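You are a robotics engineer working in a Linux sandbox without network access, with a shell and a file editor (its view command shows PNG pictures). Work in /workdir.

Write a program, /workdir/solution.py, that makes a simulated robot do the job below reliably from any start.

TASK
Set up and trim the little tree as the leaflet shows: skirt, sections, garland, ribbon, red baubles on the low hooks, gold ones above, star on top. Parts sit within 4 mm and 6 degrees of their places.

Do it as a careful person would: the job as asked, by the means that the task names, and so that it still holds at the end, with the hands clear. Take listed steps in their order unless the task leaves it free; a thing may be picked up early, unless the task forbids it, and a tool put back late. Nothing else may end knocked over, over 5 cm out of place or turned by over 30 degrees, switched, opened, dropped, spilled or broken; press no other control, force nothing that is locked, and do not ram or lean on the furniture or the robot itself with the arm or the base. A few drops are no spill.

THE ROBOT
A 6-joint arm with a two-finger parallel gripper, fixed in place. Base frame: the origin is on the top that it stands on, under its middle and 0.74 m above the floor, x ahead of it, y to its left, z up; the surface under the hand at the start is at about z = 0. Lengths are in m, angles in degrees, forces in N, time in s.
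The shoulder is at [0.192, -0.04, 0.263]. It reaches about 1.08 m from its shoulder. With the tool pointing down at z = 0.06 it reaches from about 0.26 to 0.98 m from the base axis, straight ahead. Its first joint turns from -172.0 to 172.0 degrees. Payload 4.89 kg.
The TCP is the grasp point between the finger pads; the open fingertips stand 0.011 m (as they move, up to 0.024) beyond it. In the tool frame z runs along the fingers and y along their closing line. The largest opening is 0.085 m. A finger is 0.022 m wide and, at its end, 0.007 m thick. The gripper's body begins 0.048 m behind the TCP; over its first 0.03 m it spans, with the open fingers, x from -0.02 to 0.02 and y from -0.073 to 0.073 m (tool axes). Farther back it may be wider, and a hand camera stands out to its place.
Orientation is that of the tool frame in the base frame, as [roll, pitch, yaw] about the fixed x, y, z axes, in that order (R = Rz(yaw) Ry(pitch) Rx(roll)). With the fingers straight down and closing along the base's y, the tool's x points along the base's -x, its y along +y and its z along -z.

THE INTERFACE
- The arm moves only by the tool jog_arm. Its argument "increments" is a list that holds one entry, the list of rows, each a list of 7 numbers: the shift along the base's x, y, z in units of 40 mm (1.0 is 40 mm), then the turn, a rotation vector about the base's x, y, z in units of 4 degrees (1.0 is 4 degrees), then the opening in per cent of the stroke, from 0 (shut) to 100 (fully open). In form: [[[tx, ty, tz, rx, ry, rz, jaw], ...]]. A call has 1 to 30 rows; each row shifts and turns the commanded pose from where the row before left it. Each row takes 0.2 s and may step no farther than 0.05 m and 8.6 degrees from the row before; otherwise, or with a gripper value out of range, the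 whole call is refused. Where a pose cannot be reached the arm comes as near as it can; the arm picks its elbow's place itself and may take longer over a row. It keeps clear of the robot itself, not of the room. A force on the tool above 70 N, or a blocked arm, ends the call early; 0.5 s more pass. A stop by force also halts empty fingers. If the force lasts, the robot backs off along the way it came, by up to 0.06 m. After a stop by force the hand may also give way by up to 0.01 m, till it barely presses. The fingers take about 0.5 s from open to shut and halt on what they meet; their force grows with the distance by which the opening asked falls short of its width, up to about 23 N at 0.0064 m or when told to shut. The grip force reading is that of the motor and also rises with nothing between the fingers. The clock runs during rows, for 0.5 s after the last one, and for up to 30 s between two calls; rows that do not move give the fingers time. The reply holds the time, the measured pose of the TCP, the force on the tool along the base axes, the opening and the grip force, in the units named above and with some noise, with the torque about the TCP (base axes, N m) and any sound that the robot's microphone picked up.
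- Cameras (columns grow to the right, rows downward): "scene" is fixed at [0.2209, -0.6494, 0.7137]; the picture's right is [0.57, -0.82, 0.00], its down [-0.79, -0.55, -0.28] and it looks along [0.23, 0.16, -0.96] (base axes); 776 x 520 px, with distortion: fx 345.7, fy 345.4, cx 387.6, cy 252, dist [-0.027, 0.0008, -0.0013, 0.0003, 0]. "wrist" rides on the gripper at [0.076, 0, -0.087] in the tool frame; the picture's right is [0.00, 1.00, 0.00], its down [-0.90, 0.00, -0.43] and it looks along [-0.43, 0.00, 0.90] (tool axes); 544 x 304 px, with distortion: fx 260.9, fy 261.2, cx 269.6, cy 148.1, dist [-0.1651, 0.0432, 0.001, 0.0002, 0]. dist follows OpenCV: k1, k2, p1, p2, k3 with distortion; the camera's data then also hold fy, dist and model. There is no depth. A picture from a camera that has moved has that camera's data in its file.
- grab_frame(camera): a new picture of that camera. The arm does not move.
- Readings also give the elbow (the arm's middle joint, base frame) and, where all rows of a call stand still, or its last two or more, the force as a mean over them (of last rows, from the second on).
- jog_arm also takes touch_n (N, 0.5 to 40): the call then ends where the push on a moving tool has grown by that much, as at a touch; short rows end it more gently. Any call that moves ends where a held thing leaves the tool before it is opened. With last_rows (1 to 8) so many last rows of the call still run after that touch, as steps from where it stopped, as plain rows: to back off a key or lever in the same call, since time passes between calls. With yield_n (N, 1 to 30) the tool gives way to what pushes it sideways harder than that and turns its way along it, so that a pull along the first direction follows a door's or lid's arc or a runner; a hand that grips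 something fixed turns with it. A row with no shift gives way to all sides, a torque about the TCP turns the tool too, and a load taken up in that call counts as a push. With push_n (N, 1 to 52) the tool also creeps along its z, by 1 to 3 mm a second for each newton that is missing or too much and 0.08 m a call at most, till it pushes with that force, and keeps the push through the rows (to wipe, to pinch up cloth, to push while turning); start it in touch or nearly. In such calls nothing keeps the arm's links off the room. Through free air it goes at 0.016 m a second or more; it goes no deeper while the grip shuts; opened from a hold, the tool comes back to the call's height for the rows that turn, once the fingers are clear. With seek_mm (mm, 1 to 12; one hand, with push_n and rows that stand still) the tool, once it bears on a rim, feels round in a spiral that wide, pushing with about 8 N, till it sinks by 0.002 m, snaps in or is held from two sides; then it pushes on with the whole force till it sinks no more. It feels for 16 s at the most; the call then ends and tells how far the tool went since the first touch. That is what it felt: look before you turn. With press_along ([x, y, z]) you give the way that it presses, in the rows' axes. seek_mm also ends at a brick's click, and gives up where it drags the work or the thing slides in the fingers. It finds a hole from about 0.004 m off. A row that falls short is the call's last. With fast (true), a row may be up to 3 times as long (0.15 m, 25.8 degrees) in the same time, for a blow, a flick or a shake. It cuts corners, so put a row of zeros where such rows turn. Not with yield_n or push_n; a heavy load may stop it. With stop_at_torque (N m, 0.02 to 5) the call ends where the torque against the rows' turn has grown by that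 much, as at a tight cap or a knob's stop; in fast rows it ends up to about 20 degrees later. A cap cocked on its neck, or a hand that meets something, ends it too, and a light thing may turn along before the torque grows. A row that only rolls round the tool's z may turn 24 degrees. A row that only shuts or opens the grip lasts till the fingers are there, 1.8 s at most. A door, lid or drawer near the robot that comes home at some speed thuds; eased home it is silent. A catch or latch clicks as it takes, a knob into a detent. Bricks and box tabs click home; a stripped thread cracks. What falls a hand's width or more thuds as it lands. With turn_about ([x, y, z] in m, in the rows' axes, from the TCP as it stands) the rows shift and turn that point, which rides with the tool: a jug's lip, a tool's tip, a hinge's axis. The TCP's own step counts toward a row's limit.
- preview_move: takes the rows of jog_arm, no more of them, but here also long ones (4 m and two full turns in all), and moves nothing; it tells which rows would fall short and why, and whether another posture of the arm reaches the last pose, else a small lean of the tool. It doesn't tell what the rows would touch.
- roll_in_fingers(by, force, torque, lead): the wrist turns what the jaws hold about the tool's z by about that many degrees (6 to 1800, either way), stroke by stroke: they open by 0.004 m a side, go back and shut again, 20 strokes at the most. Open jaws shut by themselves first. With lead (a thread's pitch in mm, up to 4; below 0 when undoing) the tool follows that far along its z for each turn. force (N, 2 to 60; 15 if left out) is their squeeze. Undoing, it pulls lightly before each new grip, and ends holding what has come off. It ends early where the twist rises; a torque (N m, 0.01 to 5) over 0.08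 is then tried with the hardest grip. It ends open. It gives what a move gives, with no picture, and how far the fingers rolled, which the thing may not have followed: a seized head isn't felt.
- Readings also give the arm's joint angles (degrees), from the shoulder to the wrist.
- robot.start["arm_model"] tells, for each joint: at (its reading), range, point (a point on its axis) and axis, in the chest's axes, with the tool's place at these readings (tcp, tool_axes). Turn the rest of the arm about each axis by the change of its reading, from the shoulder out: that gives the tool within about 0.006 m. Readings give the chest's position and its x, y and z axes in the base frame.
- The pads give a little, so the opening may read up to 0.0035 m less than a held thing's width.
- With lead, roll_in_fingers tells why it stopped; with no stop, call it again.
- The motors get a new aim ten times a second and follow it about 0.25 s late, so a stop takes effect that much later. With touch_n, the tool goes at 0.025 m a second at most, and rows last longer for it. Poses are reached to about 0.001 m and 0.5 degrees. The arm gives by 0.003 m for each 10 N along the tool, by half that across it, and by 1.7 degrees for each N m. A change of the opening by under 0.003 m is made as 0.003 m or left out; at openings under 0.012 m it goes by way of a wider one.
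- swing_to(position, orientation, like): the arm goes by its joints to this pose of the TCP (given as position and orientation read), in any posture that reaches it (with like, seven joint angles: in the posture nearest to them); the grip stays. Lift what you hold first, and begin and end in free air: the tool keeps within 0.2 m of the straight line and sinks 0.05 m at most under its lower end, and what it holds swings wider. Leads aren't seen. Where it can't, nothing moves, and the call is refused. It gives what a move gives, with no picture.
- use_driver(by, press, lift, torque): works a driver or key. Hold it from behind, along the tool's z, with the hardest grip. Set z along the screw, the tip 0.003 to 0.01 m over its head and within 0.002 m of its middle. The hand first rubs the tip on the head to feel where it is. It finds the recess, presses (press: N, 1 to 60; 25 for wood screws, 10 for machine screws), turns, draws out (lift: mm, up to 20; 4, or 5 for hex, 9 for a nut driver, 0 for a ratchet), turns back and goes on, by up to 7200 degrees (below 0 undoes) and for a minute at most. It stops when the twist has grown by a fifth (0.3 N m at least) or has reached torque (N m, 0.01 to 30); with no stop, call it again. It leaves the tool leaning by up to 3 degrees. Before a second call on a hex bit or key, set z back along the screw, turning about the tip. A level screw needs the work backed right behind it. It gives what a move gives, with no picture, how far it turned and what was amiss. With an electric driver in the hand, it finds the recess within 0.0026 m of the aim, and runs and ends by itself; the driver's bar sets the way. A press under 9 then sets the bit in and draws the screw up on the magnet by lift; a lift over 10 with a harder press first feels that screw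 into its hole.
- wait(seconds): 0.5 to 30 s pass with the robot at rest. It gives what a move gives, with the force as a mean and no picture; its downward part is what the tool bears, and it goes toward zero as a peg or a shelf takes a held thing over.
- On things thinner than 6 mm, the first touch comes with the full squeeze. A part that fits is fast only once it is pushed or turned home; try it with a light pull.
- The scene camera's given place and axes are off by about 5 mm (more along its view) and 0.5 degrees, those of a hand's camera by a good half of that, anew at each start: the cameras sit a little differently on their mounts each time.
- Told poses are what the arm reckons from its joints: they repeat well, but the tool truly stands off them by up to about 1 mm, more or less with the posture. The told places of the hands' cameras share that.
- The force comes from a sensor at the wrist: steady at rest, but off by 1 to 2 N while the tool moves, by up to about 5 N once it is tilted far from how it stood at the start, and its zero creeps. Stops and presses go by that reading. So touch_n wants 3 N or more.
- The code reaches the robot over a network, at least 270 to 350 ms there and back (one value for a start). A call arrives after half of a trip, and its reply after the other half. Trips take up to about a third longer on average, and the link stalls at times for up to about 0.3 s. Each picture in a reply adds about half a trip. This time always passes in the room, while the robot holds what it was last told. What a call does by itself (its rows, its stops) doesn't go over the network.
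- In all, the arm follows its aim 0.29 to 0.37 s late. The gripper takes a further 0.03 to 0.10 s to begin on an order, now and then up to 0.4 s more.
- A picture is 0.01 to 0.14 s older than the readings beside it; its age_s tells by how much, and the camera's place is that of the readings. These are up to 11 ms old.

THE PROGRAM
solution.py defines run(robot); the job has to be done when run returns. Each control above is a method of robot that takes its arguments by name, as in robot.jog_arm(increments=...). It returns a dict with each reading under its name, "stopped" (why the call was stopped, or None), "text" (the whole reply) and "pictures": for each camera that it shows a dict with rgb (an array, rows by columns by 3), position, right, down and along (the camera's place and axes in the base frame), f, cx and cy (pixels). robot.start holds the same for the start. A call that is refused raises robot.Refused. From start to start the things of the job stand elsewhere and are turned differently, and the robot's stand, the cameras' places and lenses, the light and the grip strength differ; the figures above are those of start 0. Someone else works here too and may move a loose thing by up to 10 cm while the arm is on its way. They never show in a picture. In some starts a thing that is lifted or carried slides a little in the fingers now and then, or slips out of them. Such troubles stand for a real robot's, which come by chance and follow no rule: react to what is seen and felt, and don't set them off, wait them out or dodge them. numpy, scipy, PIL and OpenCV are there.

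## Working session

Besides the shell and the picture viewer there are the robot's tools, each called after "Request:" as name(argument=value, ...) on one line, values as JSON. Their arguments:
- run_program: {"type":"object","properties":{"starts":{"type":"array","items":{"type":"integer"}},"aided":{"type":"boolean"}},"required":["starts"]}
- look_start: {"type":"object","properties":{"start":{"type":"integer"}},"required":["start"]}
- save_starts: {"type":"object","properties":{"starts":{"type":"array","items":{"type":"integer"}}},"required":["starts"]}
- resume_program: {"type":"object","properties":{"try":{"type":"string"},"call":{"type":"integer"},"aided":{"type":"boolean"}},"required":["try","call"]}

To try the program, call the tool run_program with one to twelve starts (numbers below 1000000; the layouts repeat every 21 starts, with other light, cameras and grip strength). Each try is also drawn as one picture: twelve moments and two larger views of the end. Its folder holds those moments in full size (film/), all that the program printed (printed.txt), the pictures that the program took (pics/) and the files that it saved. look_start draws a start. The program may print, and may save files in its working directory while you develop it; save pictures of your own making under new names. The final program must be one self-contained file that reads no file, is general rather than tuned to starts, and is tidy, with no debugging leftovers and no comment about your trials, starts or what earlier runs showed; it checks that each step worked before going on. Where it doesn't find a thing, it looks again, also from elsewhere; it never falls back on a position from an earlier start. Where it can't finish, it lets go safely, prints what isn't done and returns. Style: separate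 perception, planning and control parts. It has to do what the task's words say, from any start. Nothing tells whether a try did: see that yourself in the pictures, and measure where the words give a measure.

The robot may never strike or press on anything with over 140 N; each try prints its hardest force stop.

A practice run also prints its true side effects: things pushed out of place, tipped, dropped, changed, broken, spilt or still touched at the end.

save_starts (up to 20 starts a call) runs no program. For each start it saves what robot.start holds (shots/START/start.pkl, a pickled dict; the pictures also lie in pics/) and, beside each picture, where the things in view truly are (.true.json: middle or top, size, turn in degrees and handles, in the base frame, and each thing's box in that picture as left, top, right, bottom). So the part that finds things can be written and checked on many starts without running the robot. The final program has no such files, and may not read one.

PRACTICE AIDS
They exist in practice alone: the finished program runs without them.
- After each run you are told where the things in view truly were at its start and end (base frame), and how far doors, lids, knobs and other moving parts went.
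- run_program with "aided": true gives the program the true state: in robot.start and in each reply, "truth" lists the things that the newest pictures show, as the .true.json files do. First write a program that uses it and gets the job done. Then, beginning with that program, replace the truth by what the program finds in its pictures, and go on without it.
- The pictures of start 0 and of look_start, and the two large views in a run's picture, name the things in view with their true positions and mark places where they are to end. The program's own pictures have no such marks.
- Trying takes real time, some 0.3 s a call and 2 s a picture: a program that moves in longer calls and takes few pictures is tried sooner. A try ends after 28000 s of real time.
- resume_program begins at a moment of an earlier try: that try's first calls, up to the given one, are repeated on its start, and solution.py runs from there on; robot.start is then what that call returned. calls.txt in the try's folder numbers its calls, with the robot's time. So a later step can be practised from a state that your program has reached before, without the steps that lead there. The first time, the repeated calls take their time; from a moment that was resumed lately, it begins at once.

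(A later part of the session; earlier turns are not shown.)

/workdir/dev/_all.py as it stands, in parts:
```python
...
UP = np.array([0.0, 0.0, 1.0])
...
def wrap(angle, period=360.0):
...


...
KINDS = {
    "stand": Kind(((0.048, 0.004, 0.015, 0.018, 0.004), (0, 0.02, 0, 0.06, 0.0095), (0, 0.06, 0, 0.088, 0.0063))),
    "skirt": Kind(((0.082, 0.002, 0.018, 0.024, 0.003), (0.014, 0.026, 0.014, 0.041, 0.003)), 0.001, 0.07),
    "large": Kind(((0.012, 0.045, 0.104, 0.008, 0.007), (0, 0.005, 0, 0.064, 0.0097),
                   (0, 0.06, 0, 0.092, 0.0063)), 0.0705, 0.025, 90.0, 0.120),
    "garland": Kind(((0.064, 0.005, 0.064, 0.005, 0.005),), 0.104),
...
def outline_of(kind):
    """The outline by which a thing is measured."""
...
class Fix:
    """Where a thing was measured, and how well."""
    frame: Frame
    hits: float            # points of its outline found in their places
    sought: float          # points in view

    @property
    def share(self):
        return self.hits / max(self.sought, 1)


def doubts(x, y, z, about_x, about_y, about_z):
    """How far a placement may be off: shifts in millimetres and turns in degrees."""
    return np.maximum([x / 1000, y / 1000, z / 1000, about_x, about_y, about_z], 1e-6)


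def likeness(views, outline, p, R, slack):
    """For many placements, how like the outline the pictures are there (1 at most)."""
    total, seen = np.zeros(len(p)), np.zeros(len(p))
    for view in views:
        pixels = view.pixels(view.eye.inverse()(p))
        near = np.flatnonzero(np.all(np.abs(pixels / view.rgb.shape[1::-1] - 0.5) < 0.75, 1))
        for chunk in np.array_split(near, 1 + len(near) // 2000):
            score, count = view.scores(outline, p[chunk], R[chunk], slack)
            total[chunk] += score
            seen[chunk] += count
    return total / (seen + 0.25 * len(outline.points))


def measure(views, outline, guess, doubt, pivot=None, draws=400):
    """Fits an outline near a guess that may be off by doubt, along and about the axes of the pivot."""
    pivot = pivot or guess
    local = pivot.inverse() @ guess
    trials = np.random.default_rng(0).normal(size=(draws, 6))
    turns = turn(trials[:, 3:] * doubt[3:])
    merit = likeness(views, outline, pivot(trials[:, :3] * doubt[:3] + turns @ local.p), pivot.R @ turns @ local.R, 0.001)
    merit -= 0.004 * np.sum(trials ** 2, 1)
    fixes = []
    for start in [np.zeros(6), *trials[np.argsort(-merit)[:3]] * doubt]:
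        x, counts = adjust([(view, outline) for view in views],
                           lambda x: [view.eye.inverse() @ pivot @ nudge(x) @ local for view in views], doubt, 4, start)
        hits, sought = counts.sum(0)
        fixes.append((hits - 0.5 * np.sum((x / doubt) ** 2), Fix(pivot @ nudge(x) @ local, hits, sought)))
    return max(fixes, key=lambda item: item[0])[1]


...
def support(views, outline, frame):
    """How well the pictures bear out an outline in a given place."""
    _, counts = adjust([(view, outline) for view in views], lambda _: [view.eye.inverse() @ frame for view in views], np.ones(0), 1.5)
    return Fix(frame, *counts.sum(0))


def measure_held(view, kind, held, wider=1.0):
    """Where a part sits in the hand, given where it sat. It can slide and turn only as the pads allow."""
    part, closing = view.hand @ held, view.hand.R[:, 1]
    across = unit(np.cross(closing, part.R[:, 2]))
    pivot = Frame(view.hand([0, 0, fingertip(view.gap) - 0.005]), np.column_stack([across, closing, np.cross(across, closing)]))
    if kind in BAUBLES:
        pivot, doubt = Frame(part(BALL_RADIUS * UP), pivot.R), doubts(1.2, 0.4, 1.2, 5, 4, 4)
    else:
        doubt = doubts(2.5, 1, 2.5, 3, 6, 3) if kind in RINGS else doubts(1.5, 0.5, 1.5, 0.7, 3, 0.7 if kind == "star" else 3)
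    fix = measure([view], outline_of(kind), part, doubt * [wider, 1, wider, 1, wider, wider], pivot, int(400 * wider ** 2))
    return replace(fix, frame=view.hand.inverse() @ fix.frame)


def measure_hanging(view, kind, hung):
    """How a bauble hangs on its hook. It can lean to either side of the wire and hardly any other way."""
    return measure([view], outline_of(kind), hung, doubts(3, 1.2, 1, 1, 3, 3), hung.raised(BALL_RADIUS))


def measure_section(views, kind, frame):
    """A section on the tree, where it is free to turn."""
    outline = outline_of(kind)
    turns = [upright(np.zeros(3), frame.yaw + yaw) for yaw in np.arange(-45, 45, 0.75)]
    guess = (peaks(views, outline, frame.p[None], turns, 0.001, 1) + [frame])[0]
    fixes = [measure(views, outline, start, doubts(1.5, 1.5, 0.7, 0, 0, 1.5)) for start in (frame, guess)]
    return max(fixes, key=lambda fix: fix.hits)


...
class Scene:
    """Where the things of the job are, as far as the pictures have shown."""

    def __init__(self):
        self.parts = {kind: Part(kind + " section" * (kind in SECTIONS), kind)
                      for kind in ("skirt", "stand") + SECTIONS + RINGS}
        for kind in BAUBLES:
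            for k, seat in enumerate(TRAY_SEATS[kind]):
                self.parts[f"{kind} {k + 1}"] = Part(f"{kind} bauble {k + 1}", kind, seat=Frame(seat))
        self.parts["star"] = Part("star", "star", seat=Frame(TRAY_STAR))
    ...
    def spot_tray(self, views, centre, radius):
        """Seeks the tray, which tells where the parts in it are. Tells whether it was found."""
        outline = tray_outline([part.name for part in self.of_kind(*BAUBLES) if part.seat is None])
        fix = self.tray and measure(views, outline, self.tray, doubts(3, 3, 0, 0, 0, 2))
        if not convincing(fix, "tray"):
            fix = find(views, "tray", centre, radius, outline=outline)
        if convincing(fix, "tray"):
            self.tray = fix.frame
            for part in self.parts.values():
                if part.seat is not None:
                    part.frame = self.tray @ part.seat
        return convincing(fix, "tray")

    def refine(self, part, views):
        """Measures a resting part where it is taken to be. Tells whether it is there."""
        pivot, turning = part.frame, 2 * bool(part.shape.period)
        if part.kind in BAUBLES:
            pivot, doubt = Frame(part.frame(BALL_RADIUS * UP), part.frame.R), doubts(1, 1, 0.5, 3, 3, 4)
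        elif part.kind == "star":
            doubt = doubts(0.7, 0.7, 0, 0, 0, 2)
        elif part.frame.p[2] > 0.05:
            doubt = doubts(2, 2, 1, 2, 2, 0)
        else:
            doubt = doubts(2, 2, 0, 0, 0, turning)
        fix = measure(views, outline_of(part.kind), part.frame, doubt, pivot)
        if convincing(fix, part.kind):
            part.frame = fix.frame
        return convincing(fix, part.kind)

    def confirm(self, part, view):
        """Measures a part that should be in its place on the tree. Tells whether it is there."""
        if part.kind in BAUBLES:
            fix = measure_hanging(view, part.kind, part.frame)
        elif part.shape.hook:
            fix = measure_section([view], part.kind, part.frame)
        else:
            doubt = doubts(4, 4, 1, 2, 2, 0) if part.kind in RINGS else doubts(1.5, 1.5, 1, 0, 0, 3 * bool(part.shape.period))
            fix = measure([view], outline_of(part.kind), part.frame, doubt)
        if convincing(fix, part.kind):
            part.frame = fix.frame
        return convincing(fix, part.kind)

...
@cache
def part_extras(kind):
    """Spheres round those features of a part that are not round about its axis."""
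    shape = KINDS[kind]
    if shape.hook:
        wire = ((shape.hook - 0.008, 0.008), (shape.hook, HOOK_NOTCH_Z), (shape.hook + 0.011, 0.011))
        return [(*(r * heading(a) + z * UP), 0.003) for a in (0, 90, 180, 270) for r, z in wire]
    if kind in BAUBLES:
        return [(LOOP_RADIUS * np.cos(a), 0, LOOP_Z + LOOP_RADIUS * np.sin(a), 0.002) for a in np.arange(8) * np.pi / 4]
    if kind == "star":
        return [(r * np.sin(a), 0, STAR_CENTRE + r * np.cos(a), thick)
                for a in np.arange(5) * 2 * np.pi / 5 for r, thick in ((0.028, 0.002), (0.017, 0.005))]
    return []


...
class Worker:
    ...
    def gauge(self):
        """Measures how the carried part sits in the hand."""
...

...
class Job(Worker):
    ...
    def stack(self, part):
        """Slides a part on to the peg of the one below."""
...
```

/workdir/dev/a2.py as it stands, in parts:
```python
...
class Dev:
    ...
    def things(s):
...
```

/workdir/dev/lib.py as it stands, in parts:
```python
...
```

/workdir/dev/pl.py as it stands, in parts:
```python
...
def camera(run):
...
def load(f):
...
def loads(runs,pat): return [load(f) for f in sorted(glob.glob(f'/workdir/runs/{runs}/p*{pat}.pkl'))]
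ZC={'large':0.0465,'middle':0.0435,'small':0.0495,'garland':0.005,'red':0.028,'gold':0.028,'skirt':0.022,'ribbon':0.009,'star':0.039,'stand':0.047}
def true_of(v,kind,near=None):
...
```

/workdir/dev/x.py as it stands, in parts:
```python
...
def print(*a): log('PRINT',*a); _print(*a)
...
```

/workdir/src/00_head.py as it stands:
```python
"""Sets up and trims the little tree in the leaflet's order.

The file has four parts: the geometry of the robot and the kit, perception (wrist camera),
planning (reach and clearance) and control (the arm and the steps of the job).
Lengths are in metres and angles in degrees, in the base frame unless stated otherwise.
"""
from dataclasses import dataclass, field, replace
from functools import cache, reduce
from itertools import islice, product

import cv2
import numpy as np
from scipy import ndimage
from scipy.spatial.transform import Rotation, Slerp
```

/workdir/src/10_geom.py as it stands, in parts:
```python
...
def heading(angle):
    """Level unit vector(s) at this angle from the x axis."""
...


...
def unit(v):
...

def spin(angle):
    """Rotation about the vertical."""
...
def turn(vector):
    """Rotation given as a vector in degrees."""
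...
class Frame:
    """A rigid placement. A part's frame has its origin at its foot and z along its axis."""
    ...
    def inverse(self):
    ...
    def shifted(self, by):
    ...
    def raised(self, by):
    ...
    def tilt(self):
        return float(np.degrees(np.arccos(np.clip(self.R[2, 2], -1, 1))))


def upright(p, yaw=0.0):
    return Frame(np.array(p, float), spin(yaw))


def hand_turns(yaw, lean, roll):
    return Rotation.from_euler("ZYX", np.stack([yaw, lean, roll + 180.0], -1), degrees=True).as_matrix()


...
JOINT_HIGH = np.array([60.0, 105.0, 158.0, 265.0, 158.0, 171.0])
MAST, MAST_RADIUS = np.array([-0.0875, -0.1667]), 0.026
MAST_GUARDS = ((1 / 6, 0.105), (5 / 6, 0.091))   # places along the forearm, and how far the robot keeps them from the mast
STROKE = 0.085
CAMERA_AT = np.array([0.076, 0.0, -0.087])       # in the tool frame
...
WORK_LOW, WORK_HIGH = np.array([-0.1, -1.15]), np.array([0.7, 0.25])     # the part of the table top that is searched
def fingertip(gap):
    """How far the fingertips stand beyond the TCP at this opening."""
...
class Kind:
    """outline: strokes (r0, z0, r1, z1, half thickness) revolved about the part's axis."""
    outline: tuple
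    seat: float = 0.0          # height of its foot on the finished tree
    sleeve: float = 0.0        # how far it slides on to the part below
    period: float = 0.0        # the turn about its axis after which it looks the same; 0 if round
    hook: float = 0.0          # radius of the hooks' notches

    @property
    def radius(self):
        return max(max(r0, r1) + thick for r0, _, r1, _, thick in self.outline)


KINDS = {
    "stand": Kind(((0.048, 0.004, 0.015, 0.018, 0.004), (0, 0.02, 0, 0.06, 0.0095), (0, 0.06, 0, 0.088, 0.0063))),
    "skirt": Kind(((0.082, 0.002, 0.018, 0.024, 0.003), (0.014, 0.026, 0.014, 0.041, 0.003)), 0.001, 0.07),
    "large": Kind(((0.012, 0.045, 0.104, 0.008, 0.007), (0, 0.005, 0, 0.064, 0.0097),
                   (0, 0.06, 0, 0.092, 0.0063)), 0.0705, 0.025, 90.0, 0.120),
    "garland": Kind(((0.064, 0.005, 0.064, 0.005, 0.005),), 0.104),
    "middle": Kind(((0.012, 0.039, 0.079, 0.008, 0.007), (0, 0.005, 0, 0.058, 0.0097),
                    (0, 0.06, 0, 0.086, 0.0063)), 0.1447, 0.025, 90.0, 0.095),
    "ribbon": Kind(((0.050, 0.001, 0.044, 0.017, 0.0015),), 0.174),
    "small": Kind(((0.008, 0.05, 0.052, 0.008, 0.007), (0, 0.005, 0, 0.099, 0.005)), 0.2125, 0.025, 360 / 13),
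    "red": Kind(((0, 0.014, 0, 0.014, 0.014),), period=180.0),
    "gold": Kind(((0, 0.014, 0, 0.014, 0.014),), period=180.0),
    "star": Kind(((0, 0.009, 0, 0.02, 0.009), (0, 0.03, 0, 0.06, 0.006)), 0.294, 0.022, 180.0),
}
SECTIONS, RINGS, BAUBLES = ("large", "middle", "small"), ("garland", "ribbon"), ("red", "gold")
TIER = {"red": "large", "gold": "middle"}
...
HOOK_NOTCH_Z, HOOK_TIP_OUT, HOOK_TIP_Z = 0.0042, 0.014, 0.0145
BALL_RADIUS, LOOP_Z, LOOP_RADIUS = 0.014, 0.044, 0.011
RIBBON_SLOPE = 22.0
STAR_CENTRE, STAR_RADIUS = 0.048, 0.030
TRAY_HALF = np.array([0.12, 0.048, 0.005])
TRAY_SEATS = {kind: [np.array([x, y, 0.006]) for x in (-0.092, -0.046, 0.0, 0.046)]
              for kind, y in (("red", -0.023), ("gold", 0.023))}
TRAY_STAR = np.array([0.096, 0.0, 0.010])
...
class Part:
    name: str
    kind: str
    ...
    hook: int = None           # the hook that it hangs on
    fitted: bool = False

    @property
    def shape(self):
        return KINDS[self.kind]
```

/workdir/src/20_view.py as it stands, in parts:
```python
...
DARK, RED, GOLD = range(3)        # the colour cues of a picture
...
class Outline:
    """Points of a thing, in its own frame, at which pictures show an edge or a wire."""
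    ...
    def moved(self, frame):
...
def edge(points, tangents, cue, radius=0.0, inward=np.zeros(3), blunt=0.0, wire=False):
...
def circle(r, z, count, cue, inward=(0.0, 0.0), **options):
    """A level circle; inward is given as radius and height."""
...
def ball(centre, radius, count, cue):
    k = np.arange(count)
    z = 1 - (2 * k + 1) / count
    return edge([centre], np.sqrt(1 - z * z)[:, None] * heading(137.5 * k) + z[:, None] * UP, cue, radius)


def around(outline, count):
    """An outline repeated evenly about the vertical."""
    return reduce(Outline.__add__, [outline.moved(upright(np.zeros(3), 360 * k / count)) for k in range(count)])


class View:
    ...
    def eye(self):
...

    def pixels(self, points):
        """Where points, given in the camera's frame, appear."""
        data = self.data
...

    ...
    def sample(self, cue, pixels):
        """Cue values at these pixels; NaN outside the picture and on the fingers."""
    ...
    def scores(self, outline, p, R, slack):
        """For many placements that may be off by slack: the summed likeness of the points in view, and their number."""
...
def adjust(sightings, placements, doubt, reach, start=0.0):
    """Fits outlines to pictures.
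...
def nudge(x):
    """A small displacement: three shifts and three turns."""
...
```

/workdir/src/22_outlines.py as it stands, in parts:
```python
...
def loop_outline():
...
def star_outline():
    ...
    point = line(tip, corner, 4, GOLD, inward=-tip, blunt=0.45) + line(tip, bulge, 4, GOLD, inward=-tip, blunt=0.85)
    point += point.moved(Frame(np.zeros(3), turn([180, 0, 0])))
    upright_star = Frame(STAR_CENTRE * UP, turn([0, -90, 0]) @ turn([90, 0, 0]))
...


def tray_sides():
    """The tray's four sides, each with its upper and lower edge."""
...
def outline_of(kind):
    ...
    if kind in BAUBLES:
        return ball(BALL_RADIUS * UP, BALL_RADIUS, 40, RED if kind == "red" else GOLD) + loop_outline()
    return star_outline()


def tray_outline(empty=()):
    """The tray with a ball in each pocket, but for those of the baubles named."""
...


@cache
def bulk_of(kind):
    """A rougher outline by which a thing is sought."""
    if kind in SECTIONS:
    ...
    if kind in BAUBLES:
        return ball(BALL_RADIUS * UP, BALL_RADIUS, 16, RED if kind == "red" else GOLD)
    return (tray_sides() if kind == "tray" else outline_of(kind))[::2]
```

```bash
cd /workdir && cat > dev/t_gauge.py <<'EOF'
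exec(open('/workdir/dev/pl.py').read())
out=[]
for v in loads('023_*','_gauge')+loads('019_*','_gauge'):
    if not v.carried: continue
    kind=v.carried.split()[0]; prior=v.held
    f,t=true_of(v,kind,(v.hand@prior)(ZC[kind]*UP))
    if t is None: continue
    def err(fr):
        w=v.hand@fr; return np.linalg.norm(w(ZC[kind]*UP)-t['centre'])*1000,abs(wrap(w.yaw-t['yaw'],KINDS[kind].period or 1e-9)),abs(w.tilt-t['tilt'])
    s=support([v],outline_of(kind),v.hand@prior); n=measure_held(v,kind,prior,1.0); w=measure_held(v,kind,prior,3.0)
    out.append((v.run,v.name,kind,(s.hits,n.hits,w.hits),s.sought,[err(x) for x in (prior,n.frame,w.frame)]))
pickle.dump(out,open('/workdir/dev/gauge.pkl','wb'))
EOF
time python3 dev/t_gauge.py; cat > dev/t2.py <<'EOF'
import pickle,numpy as np
np.set_printoptions(precision=1,suppress=True,linewidth=200)
O=pickle.load(open('/workdir/dev/gauge.pkl','rb'))
for group in (('red','gold'),('star',),('ribbon',),('garland',),('large','middle','small','skirt')):
  for when in ('take','bring'):
    S=[o for o in O if o[2] in group and when+'_gauge' in o[1]]; E=np.array([o[5] for o in S]); H=np.array([o[3] for o in S])
    print(group[0],when,len(S),'prior',np.percentile(E[:,0],[50,95],axis=0).T.ravel(),'near',np.percentile(E[:,1],[50,95],axis=0).T.ravel(),'far',np.percentile(E[:,2],[50,95],axis=0).T.ravel())
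for o in O:
    E=np.array(o[5])
    if E[:,0].max()>4.5 and E[:,0].min()<E[:,0].max()-2 and (E[0,0]>4 or E[1,0]>4 or o[3][2]>1.2*o[3][1]) or E[1,1]>6 or (E[2,1]>6 and o[3][2]>1.2*o[3][1]): print(o[0][9:],o[1][:16],np.array(o[3]),int(o[4]),E.ravel())
EOF
python3 dev/t2.py
```

```text
red take 84 prior [1.6 2.7 0.6 2.4 3.1 4.7] near [1.2 2.5 0.7 2.4 0.8 3.1] far [1.8 6.  2.6 9.9 1.1 4. ]
red bring 84 prior [1.7 5.6 0.7 2.6 1.8 3.8] near [1.9 4.5 1.  2.7 1.1 3.3] far [ 2.8  7.   3.8 12.7  1.8  6.3]
star take 10 prior [1.2 1.9 0.7 1.9 0.4 1. ] near [1.5 2.1 0.6 1.8 0.6 3. ] far [1.7 7.6 1.1 2.5 5.2 9.6]
star bring 11 prior [ 1.9  7.   1.1  3.9  0.7 10.2] near [1.5 6.6 1.  3.9 1.2 8.9] far [ 2.2  5.8  1.3  3.7  1.5 12.3]
ribbon take 15 prior [6.  6.8 0.  0.  0.9 1.9] near [2.2 4.1 0.  0.  0.4 1.4] far [3.2 4.1 0.  0.  0.4 1.7]
ribbon bring 14 prior [2.1 4.2 0.  0.  0.9 3.8] near [1.9 4.7 0.  0.  0.5 3.5] far [2.3 5.2 0.  0.  0.7 3.6]
garland take 13 prior [1.  1.5 0.  0.  0.3 0.6] near [1.4 2.1 0.  0.  0.6 1.1] far [1.7 2.3 0.  0.  0.5 1.2]
garland bring 13 prior [1.3 2.4 0.  0.  0.7 1.3] near [1.5 2.3 0.  0.  0.5 0.7] far [1.4 2.3 0.  0.  0.4 1. ]
large take 58 prior [1.2 2.2 0.1 0.8 0.2 0.4] near [1.4 2.3 0.1 0.6 0.4 1. ] far [1.5 3.1 0.1 0.6 0.5 1.6]
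large bring 59 prior [ 1.6  4.6  0.1  0.9  0.7 14.1] near [1.6 3.6 0.1 0.5 0.6 8.5] far [1.7 3.  0.2 0.5 0.5 1.1]
22 p014_skirt_bring [ 2.5 23.9 50.6] 91 [ 8.7  0.  13.9  5.4  0.   8.4  1.9  0.   0. ]
22 p019_skirt_bring [ 3.4 19.6 50.5] 92 [10.3  0.  19.8  7.9  0.  14.1  1.9  0.   0.1]
22 p024_skirt_bring [13.3 19.  51. ] 93 [ 7.6  0.  15.8  6.4  0.   9.7  1.8  0.   0.2]
24 p032_ribbon_take [ 1.1 26.3 25. ] 53 [5.9 0.  0.9 0.6 0.  0.4 0.8 0.  0.3]
25 p032_ribbon_take [ 1.5 43.9 44.6] 60 [6.3 0.  0.6 4.  0.  1.7 4.1 0.  1.8]
25 p081_gold_bring_ [14.3 19.8 24. ] 46 [0.8 0.3 1.9 1.3 0.1 0.3 5.3 5.7 1.1]
26 p035_ribbon_take [ 0.5 22.8 22.4] 52 [5.9 0.  1.9 2.9 0.  0.3 3.3 0.  0.2]
27 p043_ribbon_take [ 3.9 29.9 30.1] 56 [6.  0.  0.7 2.8 0.  0.1 3.2 0.  0. ]
28 p032_ribbon_take [ 4.  30.8 31.2] 56 [6.  0.  0.9 1.1 0.  0.3 1.2 0.  0.1]
28 p044_red_bring_g [ 3.5 25.4 29.7] 49 [8.  0.1 2.9 7.2 0.6 1.9 2.1 1.8 0.8]
28 p056_red_bring_g [ 6.2 20.1 21.6] 50 [6.4 2.9 1.9 3.8 2.  2.6 3.7 4.  3.4]
28 p092_star_bring_ [ 1.7  5.2 23.7] 36 [10.8  4.  16.6 10.5  4.  15.6  0.8  3.7  2.1]
29 p032_ribbon_take [ 1.6 45.2 45.9] 59 [6.1 0.  1.5 3.9 0.  0.2 4.  0.  0.1]
29 p079_gold_take_g [ 5.5  9.2 17.4] 40 [ 2.1  0.7  1.8  1.1  2.2  3.1  6.9 11.2  0.4]
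29 p080_gold_bring_ [14.3 26.9 27.5] 45 [ 7.3 11.2  5.9  7.2 11.6  5.3  7.4  6.8  3.9]
31 p032_ribbon_take [ 2.1 23.4 26.4] 57 [5.8 0.  0.9 1.  0.  0.7 1.8 0.  0.5]
31 p044_red_bring_g [13.  20.9 25.9] 47 [1.5 1.8 1.  1.4 1.2 1.1 3.3 6.9 0.3]
31 p062_red_bring_g [ 4.3 15.5 23.4] 46 [ 2.   0.6  1.7  0.9  0.7  3.4  5.3 13.5  3.6]
31 p068_gold_bring_ [ 7.1 11.4 18.4] 50 [ 1.1  0.7  1.8  0.5  0.4  0.9  0.3 10.2  5. ]
32 p032_ribbon_take [ 2.1 26.9 28.2] 54 [6.9 0.  1.7 2.5 0.  0.7 3.8 0.  0.4]
32 p036_ribbon_take [ 2.  20.6 19.4] 55 [5.5 0.  0.5 1.7 0.  0.7 3.7 0.  0.1]
32 p078_gold_take_g [ 9.7 13.7 19.9] 40 [1.1 0.4 0.7 1.  0.4 2.7 6.1 1.6 0.2]
33 p032_ribbon_take [ 0.2 23.8 23.6] 54 [6.2 0.  1.7 1.2 0.  0.2 1.4 0.  0.4]
33 p040_ribbon_take [ 2.7 25.7 26.3] 52 [5.5 0.  0.8 1.4 0.  0.3 1.8 0.  0.2]
33 p052_red_bring_g [ 5.8 26.5 31.8] 43 [ 5.6  0.1  3.8  4.4  1.2  2.7  3.5 13.9  3.3]
36 p035_ribbon_take [ 3.7 24.3 24.2] 52 [6.2 0.  1.9 2.2 0.  0.5 2.7 0.  0.4]
36 p077_gold_bring_ [10.2 22.6 24.9] 44 [3.8 0.1 4.5 4.5 0.6 2.6 7.  9.7 2.8]
13 p032_ribbon_take [ 1.5 31.  30.6] 60 [6.7 0.  1.9 3.7 0.  0.7 4.  0.  1.7]
13 p073_gold_take_g [ 9.4 15.3 20.5] 39 [ 2.1  1.1  2.9  2.7  0.7  2.6  6.5 10.8  3.4]
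13 p074_gold_bring_ [10.2 15.6 21.9] 40 [2.4 1.  2.7 2.4 3.4 0.3 4.9 8.  1.1]
14 p049_red_take_ga [10.1 18.1 22.7] 48 [ 1.   1.6  2.4  1.6  2.8  0.1  3.9 13.8  2.5]
14 p090_star_take_g [ 7.   8.1 14.1] 35 [ 0.7  0.1  0.4  0.9  0.1  0.9 10.   2.5  9.5]
9 p034_ribbon_take [ 6.1 31.5 30.5] 52 [5.6 0.  0.9 1.4 0.  0.2 1.9 0.  0.4]
real	0m52.176s
user	0m48.295s
sys	0m4.040s
```

```bash
cd /workdir && cp -r src /tmp/src_023 && python3 - <<'EOF'
def sub(f,a,b):
    s=open(f).read(); assert a in s,(f,a); open(f,'w').write(s.replace(a,b,1))
# ---------- geometry
g='src/10_geom.py'
sub(g,'''MAST, MAST_RADIUS = np.array([-0.0875, -0.1667]), 0.026
MAST_GUARDS = ((1 / 6, 0.105), (5 / 6, 0.091))   # places along the forearm, and how far the robot keeps them from the mast
''','''MAST = np.array([-0.0875, -0.1667])
''')
sub(g,'''        return float(np.degrees(np.arccos(np.clip(self.R[2, 2], -1, 1))))
''','''        return float(np.degrees(np.arccos(np.clip(self.R[2, 2], -1, 1))))

    @property
    def on_table(self):
        return self.tilt < 0.1 and abs(self.p[2]) < 2e-4
''')
sub(g,'''def hand_turns(yaw''','''def turned(R):
    return Frame(np.zeros(3), R)


def stacked(frames):
    return np.array([f.p for f in frames]), np.array([f.R for f in frames])


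def all_round(count):
    """Directions spread evenly over the sphere."""
    k = np.arange(count)
    z = 1 - (2 * k + 1) / count
    return np.sqrt(1 - z * z)[:, None] * heading(137.5 * k) + z[:, None] * UP


def hand_turns(yaw''')
sub(g,'''    period: float = 0.0  ''','''    middle: float = 0.0        # height of its middle
    period: float = 0.0  ''')
s=open(g).read()
a=s.index('KINDS = {'); b=s.index('SECTIONS, RINGS')
s=s[:a]+'''KINDS = {
    "stand": Kind(((0.048, 0.004, 0.015, 0.018, 0.004), (0, 0.02, 0, 0.06, 0.0095), (0, 0.06, 0, 0.088, 0.0063))),
    "skirt": Kind(((0.082, 0.002, 0.018, 0.024, 0.003), (0.014, 0.026, 0.014, 0.041, 0.003)), 0.001, 0.07, 0.012),
    "large": Kind(((0.012, 0.045, 0.104, 0.008, 0.007), (0, 0.005, 0, 0.064, 0.0097),
                   (0, 0.06, 0, 0.092, 0.0063)), 0.0705, 0.025, 0.02, 90.0, 0.120),
    "garland": Kind(((0.064, 0.005, 0.064, 0.005, 0.005),), 0.104, 0.0, 0.005),
    "middle": Kind(((0.012, 0.039, 0.079, 0.008, 0.007), (0, 0.005, 0, 0.058, 0.0097),
                    (0, 0.06, 0, 0.086, 0.0063)), 0.1447, 0.025, 0.02, 90.0, 0.095),
    "ribbon": Kind(((0.050, 0.001, 0.044, 0.017, 0.0015),), 0.174, 0.0, 0.009),
    "small": Kind(((0.008, 0.05, 0.052, 0.008, 0.007), (0, 0.005, 0, 0.099, 0.005)), 0.2125, 0.025, 0.02, 360 / 13),
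    "red": Kind(((0, 0.014, 0, 0.014, 0.014),), middle=0.014, period=180.0),
    "gold": Kind(((0, 0.014, 0, 0.014, 0.014),), middle=0.014, period=180.0),
    "star": Kind(((0, 0.009, 0, 0.02, 0.009), (0, 0.03, 0, 0.06, 0.006)), 0.294, 0.022, 0.048, 180.0),
}
'''+s[b:]
s=s.replace('STAR_CENTRE, STAR_RADIUS = 0.048, 0.030','STAR_CENTRE, STAR_RADIUS = 0.048, 0.030\nSTAR_LYING = Frame(np.array([0.0, 0.0, 0.009]), turn([94, 0, 0]))')
s=s.replace('''    fitted: bool = False

    @property
    def shape(self):
        return KINDS[self.kind]
''','''    fitted: bool = False

    @property
    def shape(self):
        return KINDS[self.kind]

    @property
    def middle(self):
        return self.frame(self.shape.middle * UP)


@cache
def part_extras(kind):
    """Spheres round those features of a part that are not round about its axis."""
    shape = KINDS[kind]
    if shape.hook:
        wire = ((shape.hook - 0.008, 0.008), (shape.hook, HOOK_NOTCH_Z), (shape.hook + 0.011, 0.011))
        return [(*(r * heading(a) + z * UP), 0.003) for a in (0, 90, 180, 270) for r, z in wire]
    if kind in BAUBLES:
        return [(LOOP_RADIUS * np.cos(a), 0, LOOP_Z + LOOP_RADIUS * np.sin(a), 0.002) for a in np.arange(8) * np.pi / 4]
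    if kind == "star":
        return [(r * np.sin(a), 0, STAR_CENTRE + r * np.cos(a), thick)
                for a in np.arange(5) * 2 * np.pi / 5 for r, thick in ((0.028, 0.002), (0.017, 0.005))]
    return []


@cache
def part_spheres(kind):
    """Spheres in a part's own frame that cover it."""
    spheres = []
    for (r0, z0, r1, z1, thick), t in product(KINDS[kind].outline, (0.0, 0.5, 1.0)):
        r, z = r0 + t * (r1 - r0), z0 + t * (z1 - z0)
        spheres += [(*(r * heading(a) + z * UP), thick) for a in np.linspace(0, 360, 1 + int(r * 200), False)]
    return np.array(spheres + part_extras(kind))


class Relief:
    """The height of whatever is uppermost on the table."""
    CELL = 0.003

    def __init__(self, parts, tray):
        axes = [np.arange(low, high, self.CELL) for low, high in zip(WORK_LOW, WORK_HIGH)]
        points = np.stack(np.meshgrid(*axes, 0.0, indexing="ij"), -1)[:, :, 0]
        self.top = np.zeros(points.shape[:2])
        if tray is not None:
            self.top[np.all(np.abs(tray.inverse()(points)) < TRAY_HALF, -1)] = 2 * TRAY_HALF[2]
        for part in parts:
            r = np.linalg.norm((points - part.frame.p)[..., :2], axis=-1)
            for r0, z0, r1, z1, thick in part.shape.outline:
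                t = np.clip((r - r0) / (r1 - r0), 0, 1) if r1 != r0 else 1.0
                height = (part.frame.p[2] + z0 + t * (z1 - z0) + thick) * (np.abs(r - r0 - t * (r1 - r0)) < thick + 0.002)
                self.top = np.maximum(self.top, height)

    def __call__(self, points):
        cells = np.clip(np.round((points[..., :2] - WORK_LOW) / self.CELL).astype(int), 0, np.subtract(self.top.shape, 1))
        return self.top[cells[..., 0], cells[..., 1]]
''')
open(g,'w').write(s)
# ---------- view
v='src/20_view.py'
sub(v,'''    k = np.arange(count)
    z = 1 - (2 * k + 1) / count
    return edge([centre], np.sqrt(1 - z * z)[:, None] * heading(137.5 * k) + z[:, None] * UP, cue, radius)''','''    return edge([centre], all_round(count), cue, radius)''')
sub(v,'''outline.moved(upright(np.zeros(3), 360 * k / count))''','''outline.moved(turned(spin(360 * k / count)))''')
sub(v,'''    def pixels(self, points):''','''    def without(self, parts):
        """The same view with the balls of these baubles blanked out."""
        mask = np.zeros(self.rgb.shape[:2], np.uint8)
        for part in parts:
            points = self.eye.inverse()(part.middle + (BALL_RADIUS + 0.002) * all_round(60))
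            if points[:, 2].min() > 0.02:
                cv2.fillConvexPoly(mask, cv2.convexHull(np.round(self.pixels(points)).astype(np.int32)), 1)
        view = copy(self)
        view.cues = np.where(mask, np.nan, self.cues)
        return view

    def pixels(self, points):''')
sub('src/00_head.py','from dataclasses','from copy import copy\nfrom dataclasses')
o='src/22_outlines.py'
s=open(o).read()
s=s.replace('Frame(np.zeros(3), turn([180, 0, 0]))','turned(turn([180, 0, 0]))')
a=s.index('def tray_outline'); b=s.index('@cache\ndef bulk_of')
s=s[:a]+'''def ball_outline(kind, count=40):
    return ball(BALL_RADIUS * UP, BALL_RADIUS, count, RED if kind == "red" else GOLD)


def tray_outline(baubles):
    """The tray with these baubles in their pockets and the other pockets empty."""
    empty = circle(0.0096, 0.0096 - POCKETS[0][2], 16, DARK, (-1, 0))
    return reduce(Outline.__add__, [empty.moved(Frame(pocket)) for pocket in free_pockets(baubles)]
                  + [bulk_of(part.kind).moved(part.seat) for part in baubles], tray_sides())


'''+s[b:]
s=s.replace('return ball(BALL_RADIUS * UP, BALL_RADIUS, 40, RED if kind == "red" else GOLD) + loop_outline()','return ball_outline(kind) + loop_outline()')
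s=s.replace('return ball(BALL_RADIUS * UP, BALL_RADIUS, 16, RED if kind == "red" else GOLD)','return ball_outline(kind, 16)')
open(o,'w').write(s)
sub(g,'''TRAY_SEATS = {kind: [np.array([x, y, 0.006]) for x in (-0.092, -0.046, 0.0, 0.046)]
              for kind, y in (("red", -0.023), ("gold", 0.023))}''','''POCKETS = [np.array([x, y, 0.006]) for y in (-0.023, 0.023) for x in (-0.092, -0.046, 0.0, 0.046)]      # red, then gold''')
sub(g,'''@cache
def part_extras''','''def free_pockets(baubles):
    return [pocket for pocket in POCKETS if not any(np.allclose(part.seat.p, pocket) for part in baubles)]


@cache
def part_extras''')
EOF
cat > src/24_find.py <<'EOF'


@dataclass(frozen=True)
class Fix:
    """Where a thing was measured, and how well."""
    frame: Frame
    hits: float            # points of its outline found in their places
    sought: float          # points in view

    @property
    def share(self):
        return self.hits / max(self.sought, 1)


def best_of(fixes):
    return max(fixes, key=lambda fix: fix.hits / (fix.sought + 20), default=None)


def doubts(x, y, z, about_x, about_y, about_z):
    """How far a placement may be off: shifts in millimetres and turns in degrees."""
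    return np.maximum([x / 1000, y / 1000, z / 1000, about_x, about_y, about_z], 1e-6)


def likeness(views, outline, p, R, slack):
    """For many placements, how like the outline the pictures are there (1 at most)."""
    total, seen = np.zeros(len(p)), np.zeros(len(p))
    for view in views:
        pixels = view.pixels(view.eye.inverse()(p))
        near = np.flatnonzero(np.all(np.abs(pixels / view.rgb.shape[1::-1] - 0.5) < 0.75, 1))
        for chunk in np.array_split(near, 1 + len(near) // 2000):
            score, count = view.scores(outline, p[chunk], R[chunk], slack)
            total[chunk] += score
            seen[chunk] += count
    return total / (seen + 0.25 * len(outline.points))


def measure(views, outline, guess, doubt, pivot=None, draws=400):
    """Fits an outline near a guess that may be off by doubt, along and about the axes of the pivot."""
    pivot = pivot or guess
    local = pivot.inverse() @ guess
    trials = np.random.default_rng(0).normal(size=(draws, 6))
    turns = turn(trials[:, 3:] * doubt[3:])
    merit = likeness(views, outline, pivot(trials[:, :3] * doubt[:3] + turns @ local.p), pivot.R @ turns @ local.R, 0.001)
    merit -= 0.004 * np.sum(trials ** 2, 1)
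    fixes = []
    for start in [np.zeros(6), *trials[np.argsort(-merit)[:3]] * doubt]:
        x, counts = adjust([(view, outline) for view in views],
                           lambda x: [view.eye.inverse() @ pivot @ nudge(x) @ local for view in views], doubt, 4, start)
        hits, sought = counts.sum(0)
        fixes.append((hits - 0.5 * np.sum((x / doubt) ** 2), Fix(pivot @ nudge(x) @ local, hits, sought)))
    return max(fixes, key=lambda item: item[0])[1]


def table_grid(centre, radius, step):
    """Points at the height of the centre."""
    axis = np.arange(-radius, radius + step / 2, step)
    offsets = np.stack(np.meshgrid(axis, axis, 0.0), -1).reshape(-1, 3)
    points = centre + offsets[np.linalg.norm(offsets, axis=1) <= radius]
    return points[np.all((points[:, :2] > WORK_LOW) & (points[:, :2] < WORK_HIGH), 1)]


def placements(points, frames):
    """Each of the frames set at each of the points."""
    p, R = stacked(frames)
    return (points[None] + p[:, None]).reshape(-1, 3), np.repeat(R, len(points), 0)


def peaks(views, outline, p, R, slack, count):
    """Those of many placements, apart from each other, at which the pictures are most like an outline."""
    merit, found = likeness(views, outline, p, R, slack), []
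    while len(found) < count and merit.max(initial=0) > 0.15:
        k = merit.argmax()
        found.append(Frame(p[k], R[k]))
        merit[(np.linalg.norm(p - p[k], axis=1) < 4 * slack) & (np.sum(R * R[k], (1, 2)) > 2.5)] = 0
    return found


def best_turn(views, outline, frame, angles, radius):
    """The turn about its own axis, and the shift across it, at which a thing looks most like the pictures."""
    p, R = placements(table_grid(np.zeros(3), radius, 0.0025), [turned(spin(angle)) for angle in angles])
    return (peaks(views, outline, frame(p), frame.R @ R, 0.001, 1) + [frame])[0]


def find_tray(views, outline, centre, radius):
    fixes, poses = [], [turned(spin(yaw)) for yaw in range(0, 180, 10)]
    for frame in peaks(views, bulk_of("tray"), *placements(table_grid(centre, radius, 0.012), poses), 0.012, 3):
        frame = measure(views, bulk_of("tray"), frame, doubts(4, 4, 0, 0, 0, 5), draws=100).frame
        fixes.append(measure(views, outline, best_turn(views, outline, frame, (0, 180), 0.005), doubts(2, 2, 0, 0, 0, 2), draws=100))
    return best_of(fixes)


def close_in(views, kind, frame, loose):
    """Measures a round part that has been roughly found. If loose, its height and tilt are in doubt too."""
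    outline, period = outline_of(kind), KINDS[kind].period
    frame = measure(views, bulk_of(kind), frame, doubts(4, 4, 5 * loose, 5 * loose, 5 * loose, 0), draws=100 + 300 * loose).frame
    if period:
        frame = best_turn(views, outline, frame, np.arange(0, period, 1.5), 0.005)
    return measure(views, outline, frame, doubts(2, 2, 3 * loose, 3 * loose, 3 * loose, 2 * bool(period)), draws=100 + 300 * loose)


def find_level(views, kind, points):
    """The best match for a round part that stands level on one of these points."""
    poses = [turned(np.eye(3))] + [Frame(2 * KINDS[kind].middle * UP, turn([180, 0, 0]))] * (kind == "ribbon")
    return best_of([close_in(views, kind, frame, False) for frame in peaks(views, bulk_of(kind), *placements(points, poses), 0.006, 4)])


def find_propped(views, kind, points, relief):
    """The best match for a round part that lies on other things, tilted so that its middle is as low as it can be."""
    body, middle = part_spheres(kind), KINDS[kind].middle * UP
    tilts = turn([np.zeros(3)] + [tilt * heading(way) for tilt in (4, 9, 15, 22, 29, 36) for way in range(0, 360, 20)])
    heights = []
    for R in tilts:
        offsets = (body[:, :3] - middle) @ R.T
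        heights.append((relief(points[:, None] + offsets) + body[:, 3] - offsets[:, 2]).max(1))
    R = tilts[np.argmin(heights, 0)]
    p = points + np.min(heights, 0)[:, None] * UP - R @ middle
    return best_of([close_in(views, kind, frame, True) for frame in peaks(views, bulk_of(kind), p, R, 0.007, 4)])


def coloured_points(views, cue, points, lowest, relief):
    """Those points above the given ones, from lowest to just over the relief, that show a colour wherever they are in view."""
    points = (points + np.arange(lowest, 0.26, 0.007)[:, None, None] * UP).reshape(-1, 3)
    points = points[points[:, 2] < relief(points) + lowest + 0.012]
    values = np.array([view.sample(cue, view.pixels(view.eye.inverse()(points))) for view in views])
    return points[np.any(values > 0.08, 0) & (np.sum(values < 0.03, 0) <= np.sum(values > 0.08, 0))]


def find_star(views, points, relief):
    """The best match for the star where it has fallen."""
    outline, centre = outline_of("star"), STAR_CENTRE * UP
    poses = [turned(spin(yaw)) @ STAR_LYING.shifted(-STAR_LYING(centre)) for yaw in range(0, 360, 12)]
    points = coloured_points(views, GOLD, points, STAR_LYING(centre)[2], relief)
    fixes = []
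    for frame in peaks(views, bulk_of("star"), *placements(points, poses), 0.003, 8):
        for doubt in (doubts(3, 3, 3, 10, 10, 6), doubts(1, 1, 1.5, 4, 4, 2)):
            fix = measure(views, outline, frame, doubt, Frame(frame(centre)))
            frame = fix.frame
        fixes.append(fix)
    return best_of(fixes)


def find_ball(views, kind, points, relief):
    """The best match for a bauble's ball, whichever way its loop points."""
    outline = ball_outline(kind)
    points = coloured_points(views, outline.cue[0], points, BALL_RADIUS, relief)
    frames = peaks(views, bulk_of(kind), *placements(points, [Frame(-BALL_RADIUS * UP)]), 0.004, 5)
    return best_of([measure(views, outline, frame, doubts(3, 3, 4, 0, 0, 0), draws=150) for frame in frames])


def find_loop(views, centre):
    """How the bauble whose ball is at this point is turned."""
    axes = all_round(3000)
    axes = axes[centre[2] + 0.04 * axes[:, 2] > -0.003]
    across = unit(np.cross(axes, UP))
    R = np.concatenate([np.stack([across, np.cross(axes, across), axes], -1) @ spin(angle) for angle in range(0, 180, 12)])
    frames = peaks(views, loop_outline(), centre - BALL_RADIUS * R[:, :, 2], R, 0.001, 6)
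    return best_of([measure(views, loop_outline(), f, doubts(0.5, 0.5, 0.5, 3, 3, 8), Frame(centre, f.R)) for f in frames])


def support(views, outline, frame):
    """How well the pictures bear out an outline in a given place."""
    _, counts = adjust([(view, outline) for view in views], lambda _: [view.eye.inverse() @ frame for view in views], np.ones(0), 1.5)
    return Fix(frame, *counts.sum(0))


def measure_held(view, kind, held, wider=1.0):
    """Where a part sits in the hand, given where it sat. It can slide and turn only as the pads allow."""
    part, closing = view.hand @ held, view.hand.R[:, 1]
    across = unit(np.cross(closing, part.R[:, 2]))
    pivot = Frame(view.hand([0, 0, fingertip(view.gap) - 0.005]), np.column_stack([across, closing, np.cross(across, closing)]))
    if kind in BAUBLES:
        pivot, doubt = Frame(part(BALL_RADIUS * UP), pivot.R), doubts(1.4, 0.4, 1.4, 4, 4, 3)
    else:
        doubt = doubts(1.5, 0.7, 1.5, 2, 5, 2) if kind in RINGS else doubts(1.5, 0.5, 1.5, 0.7, 3, 0.7 if kind == "star" else 3)
    fix = measure([view], outline_of(kind), part, doubt * [wider, 1, wider, 1, wider, 1], pivot, int(400 * wider ** 2))
    return replace(fix, frame=view.hand.inverse() @ fix.frame)


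def measure_hanging(view, kind, hung):
    """How a bauble hangs on its hook. It can lean to either side of the wire and hardly any other way."""
    return measure([view], outline_of(kind), hung, doubts(3, 1.2, 1, 1, 3, 3), hung.raised(BALL_RADIUS))


def measure_section(views, kind, frame):
    """A section on the tree, where it is free to turn."""
    outline = outline_of(kind)
    guess = best_turn(views, outline, frame, np.arange(-45, 45, 0.75), 0.0)
    return max((measure(views, outline, start, doubts(1.5, 1.5, 0.7, 0, 0, 1.5)) for start in (frame, guess)), key=lambda fix: fix.hits)
EOF
cat > src/28_scene.py <<'EOF'


LEAST_SHARE = {"stand": 0.45, "skirt": 0.4, "large": 0.15, "middle": 0.15, "small": 0.16, "garland": 0.35,
               "ribbon": 0.2, "tray": 0.25, "red": 0.25, "gold": 0.25, "star": 0.1,
               "ball": 0.5, "loop": 0.25, "fallen star": 0.3}
EVERYWHERE = np.append(WORK_LOW + WORK_HIGH, 0) / 2, np.linalg.norm(WORK_HIGH - WORK_LOW) / 2      # centre and radius


def convincing(fix, what):
    return fix is not None and fix.hits > 4 and fix.share > LEAST_SHARE[what]


def calibrate(sightings):
    """Fits the camera's seat on its mount to round parts, each given with views from several sides.

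    Moves the parts to where they were measured, and returns the least share of any view of the first one.
    """
    pairs = [(view, k, part) for k, (part, views) in enumerate(sightings) for view in views]

    def frames(x):
        shifts = x[6:].reshape(-1, 2) @ np.eye(2, 3)
        return [part.frame.shifted(shift) for (part, _), shift in zip(sightings, shifts)]

    doubt = np.append(doubts(3, 3, 3, 0.5, 0.5, 0.5), [0.004] * 2 * len(sightings))
    x, counts = adjust([(view, outline_of(part.kind)) for view, _, part in pairs],
                       lambda x: [(view.told @ nudge(x[:6])).inverse() @ frames(x)[k] for view, k, _ in pairs], doubt, 6)
    pairs[0][0].camera.mount = nudge(x[:6])
    for (part, _), frame in zip(sightings, frames(x)):
        part.frame = frame
    return min(hits / max(sought, 1) for hits, sought in counts[:len(sightings[0][1])])


class Scene:
    """Where the things of the job are, as far as the pictures have shown."""

    def __init__(self):
        self.parts = {kind: Part(kind + " section" * (kind in SECTIONS), kind)
                      for kind in ("skirt", "stand") + SECTIONS + RINGS}
        for k, pocket in enumerate(POCKETS):
            kind = BAUBLES[k // 4]
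            self.parts[f"{kind} {k % 4 + 1}"] = Part(f"{kind} bauble {k % 4 + 1}", kind, seat=Frame(pocket))
        self.parts["star"] = Part("star", "star", seat=Frame(TRAY_STAR))
        self.tray = self.leaflet = None
        self.places = []       # where parts have stood, and so there is table top

    def of_kind(self, *kinds):
        return [part for part in self.parts.values() if part.kind in kinds]

    def others(self, part):
        return [other for other in self.parts.values() if other is not part and other.frame is not None]

    @property
    def in_pockets(self):
        return [part for part in self.of_kind(*BAUBLES) if part.seat is not None]

    def accept(self, part, fix, what=None):
        """Takes a fix for the place of a part if it is convincing, and tells whether it was."""
        if convincing(fix, what or part.kind):
            part.frame = fix.frame
            return True
        return False

    def spot_level(self, part, views, centre, radius):
        """Seeks a round part that stands on the table. Tells whether it was found."""
        points = table_grid(centre * [1, 1, 0], radius, 0.006)
        for other in self.others(part):
            if other.frame.p[2] < 0.05 and not other.fitted:
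                points = points[np.linalg.norm((points - other.frame.p)[:, :2], axis=1) > 0.8 * other.shape.radius]
        return self.accept(part, find_level(views, part.kind, points))

    def spot_fallen(self, part, views, centre, radius):
        """Seeks a part that may lie in any way, also on other things. Tells whether it was found."""
        points = table_grid(centre * [1, 1, 0], radius, 0.004 if part.kind in BAUBLES + ("star",) else 0.006)
        relief = Relief(self.others(part), self.tray)
        views = [view.without(other for other in self.others(part) if other.kind in BAUBLES) for view in views]
        if part.kind in BAUBLES:
            return self.accept(part, find_ball(views, part.kind, points, relief), "ball")
        if part.kind == "star":
            return self.accept(part, find_star(views, points, relief), "fallen star")
        level = find_level(views, part.kind, points)
        propped = find_propped(views, part.kind, points, relief) if radius < 0.3 else None
        if level:
            level, propped = replace(level, hits=1.2 * level.hits), best_of(filter(None, [propped, close_in(views, part.kind, level.frame, True)]))
        return self.accept(part, best_of(filter(None, [level, propped])))

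    def spot_loop(self, part, views):
        """Finds which way the loop of a fallen bauble points. Tells whether it was seen."""
        return self.accept(part, find_loop(views, part.middle), "loop")

    def spot_tray(self, views, centre, radius):
        """Seeks the tray, which tells where the parts in it are. Tells whether it was found."""
        outline = tray_outline(self.in_pockets)
        fix = self.tray and measure(views, outline, self.tray, doubts(3, 3, 0, 0, 0, 2))
        if not convincing(fix, "tray"):
            fix = find_tray(views, outline, centre * [1, 1, 0], radius)
        if convincing(fix, "tray"):
            self.tray = fix.frame
            for part in self.parts.values():
                if part.seat is not None:
                    part.frame = self.tray @ part.seat
        return convincing(fix, "tray")

    def spot_tree(self, view):
        """Seeks the tree by its widest part, and takes note if it has been moved. Tells whether it was found."""
        tree = [part for part in self.parts.values() if part.fitted]
        widest = max(tree, key=lambda part: part.shape.radius)
        fix = find_level([view], widest.kind, table_grid(widest.frame.p, 0.13, 0.006))
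        if not convincing(fix, widest.kind):
            return False
        shift = (fix.frame.p - self.parts["stand"].frame.p) * [1, 1, 0]
        if np.linalg.norm(shift) > 0.003:
            for part in tree:
                part.frame = part.frame.shifted(shift)
        return True

    def refine(self, part, views):
        """Measures a resting part where it is taken to be. Tells whether it is there."""
        pivot, turning = Frame(part.middle, part.frame.R), 2 * bool(part.shape.period)
        if part.kind in BAUBLES:
            doubt = doubts(1, 1, 0.7, 3, 3, 4)
        elif part.seat is not None:
            doubt = doubts(0.7, 0.7, 0, 0, 0, 2)
        elif part.frame.on_table:
            doubt = doubts(2, 2, 0, 0, 0, turning)
        else:
            doubt = doubts(1.5, 1.5, 1.5, 2, 2, turning)
        return self.accept(part, measure(views, outline_of(part.kind), part.frame, doubt, pivot))

    def confirm(self, part, *views):
        """Measures a part that should be in its place on the tree. Tells whether it is there."""
        if part.kind in BAUBLES:
            return self.accept(part, measure_hanging(*views, part.kind, part.frame))
        if part.shape.hook:
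            return self.accept(part, measure_section(views, part.kind, part.frame))
        doubt = doubts(4, 4, 1, 2, 2, 0) if part.kind in RINGS else doubts(1.5, 1.5, 1, 0, 0, 3 * bool(part.shape.period))
        return self.accept(part, measure(views, outline_of(part.kind), part.frame, doubt))
EOF
```

```text
(no output)
```

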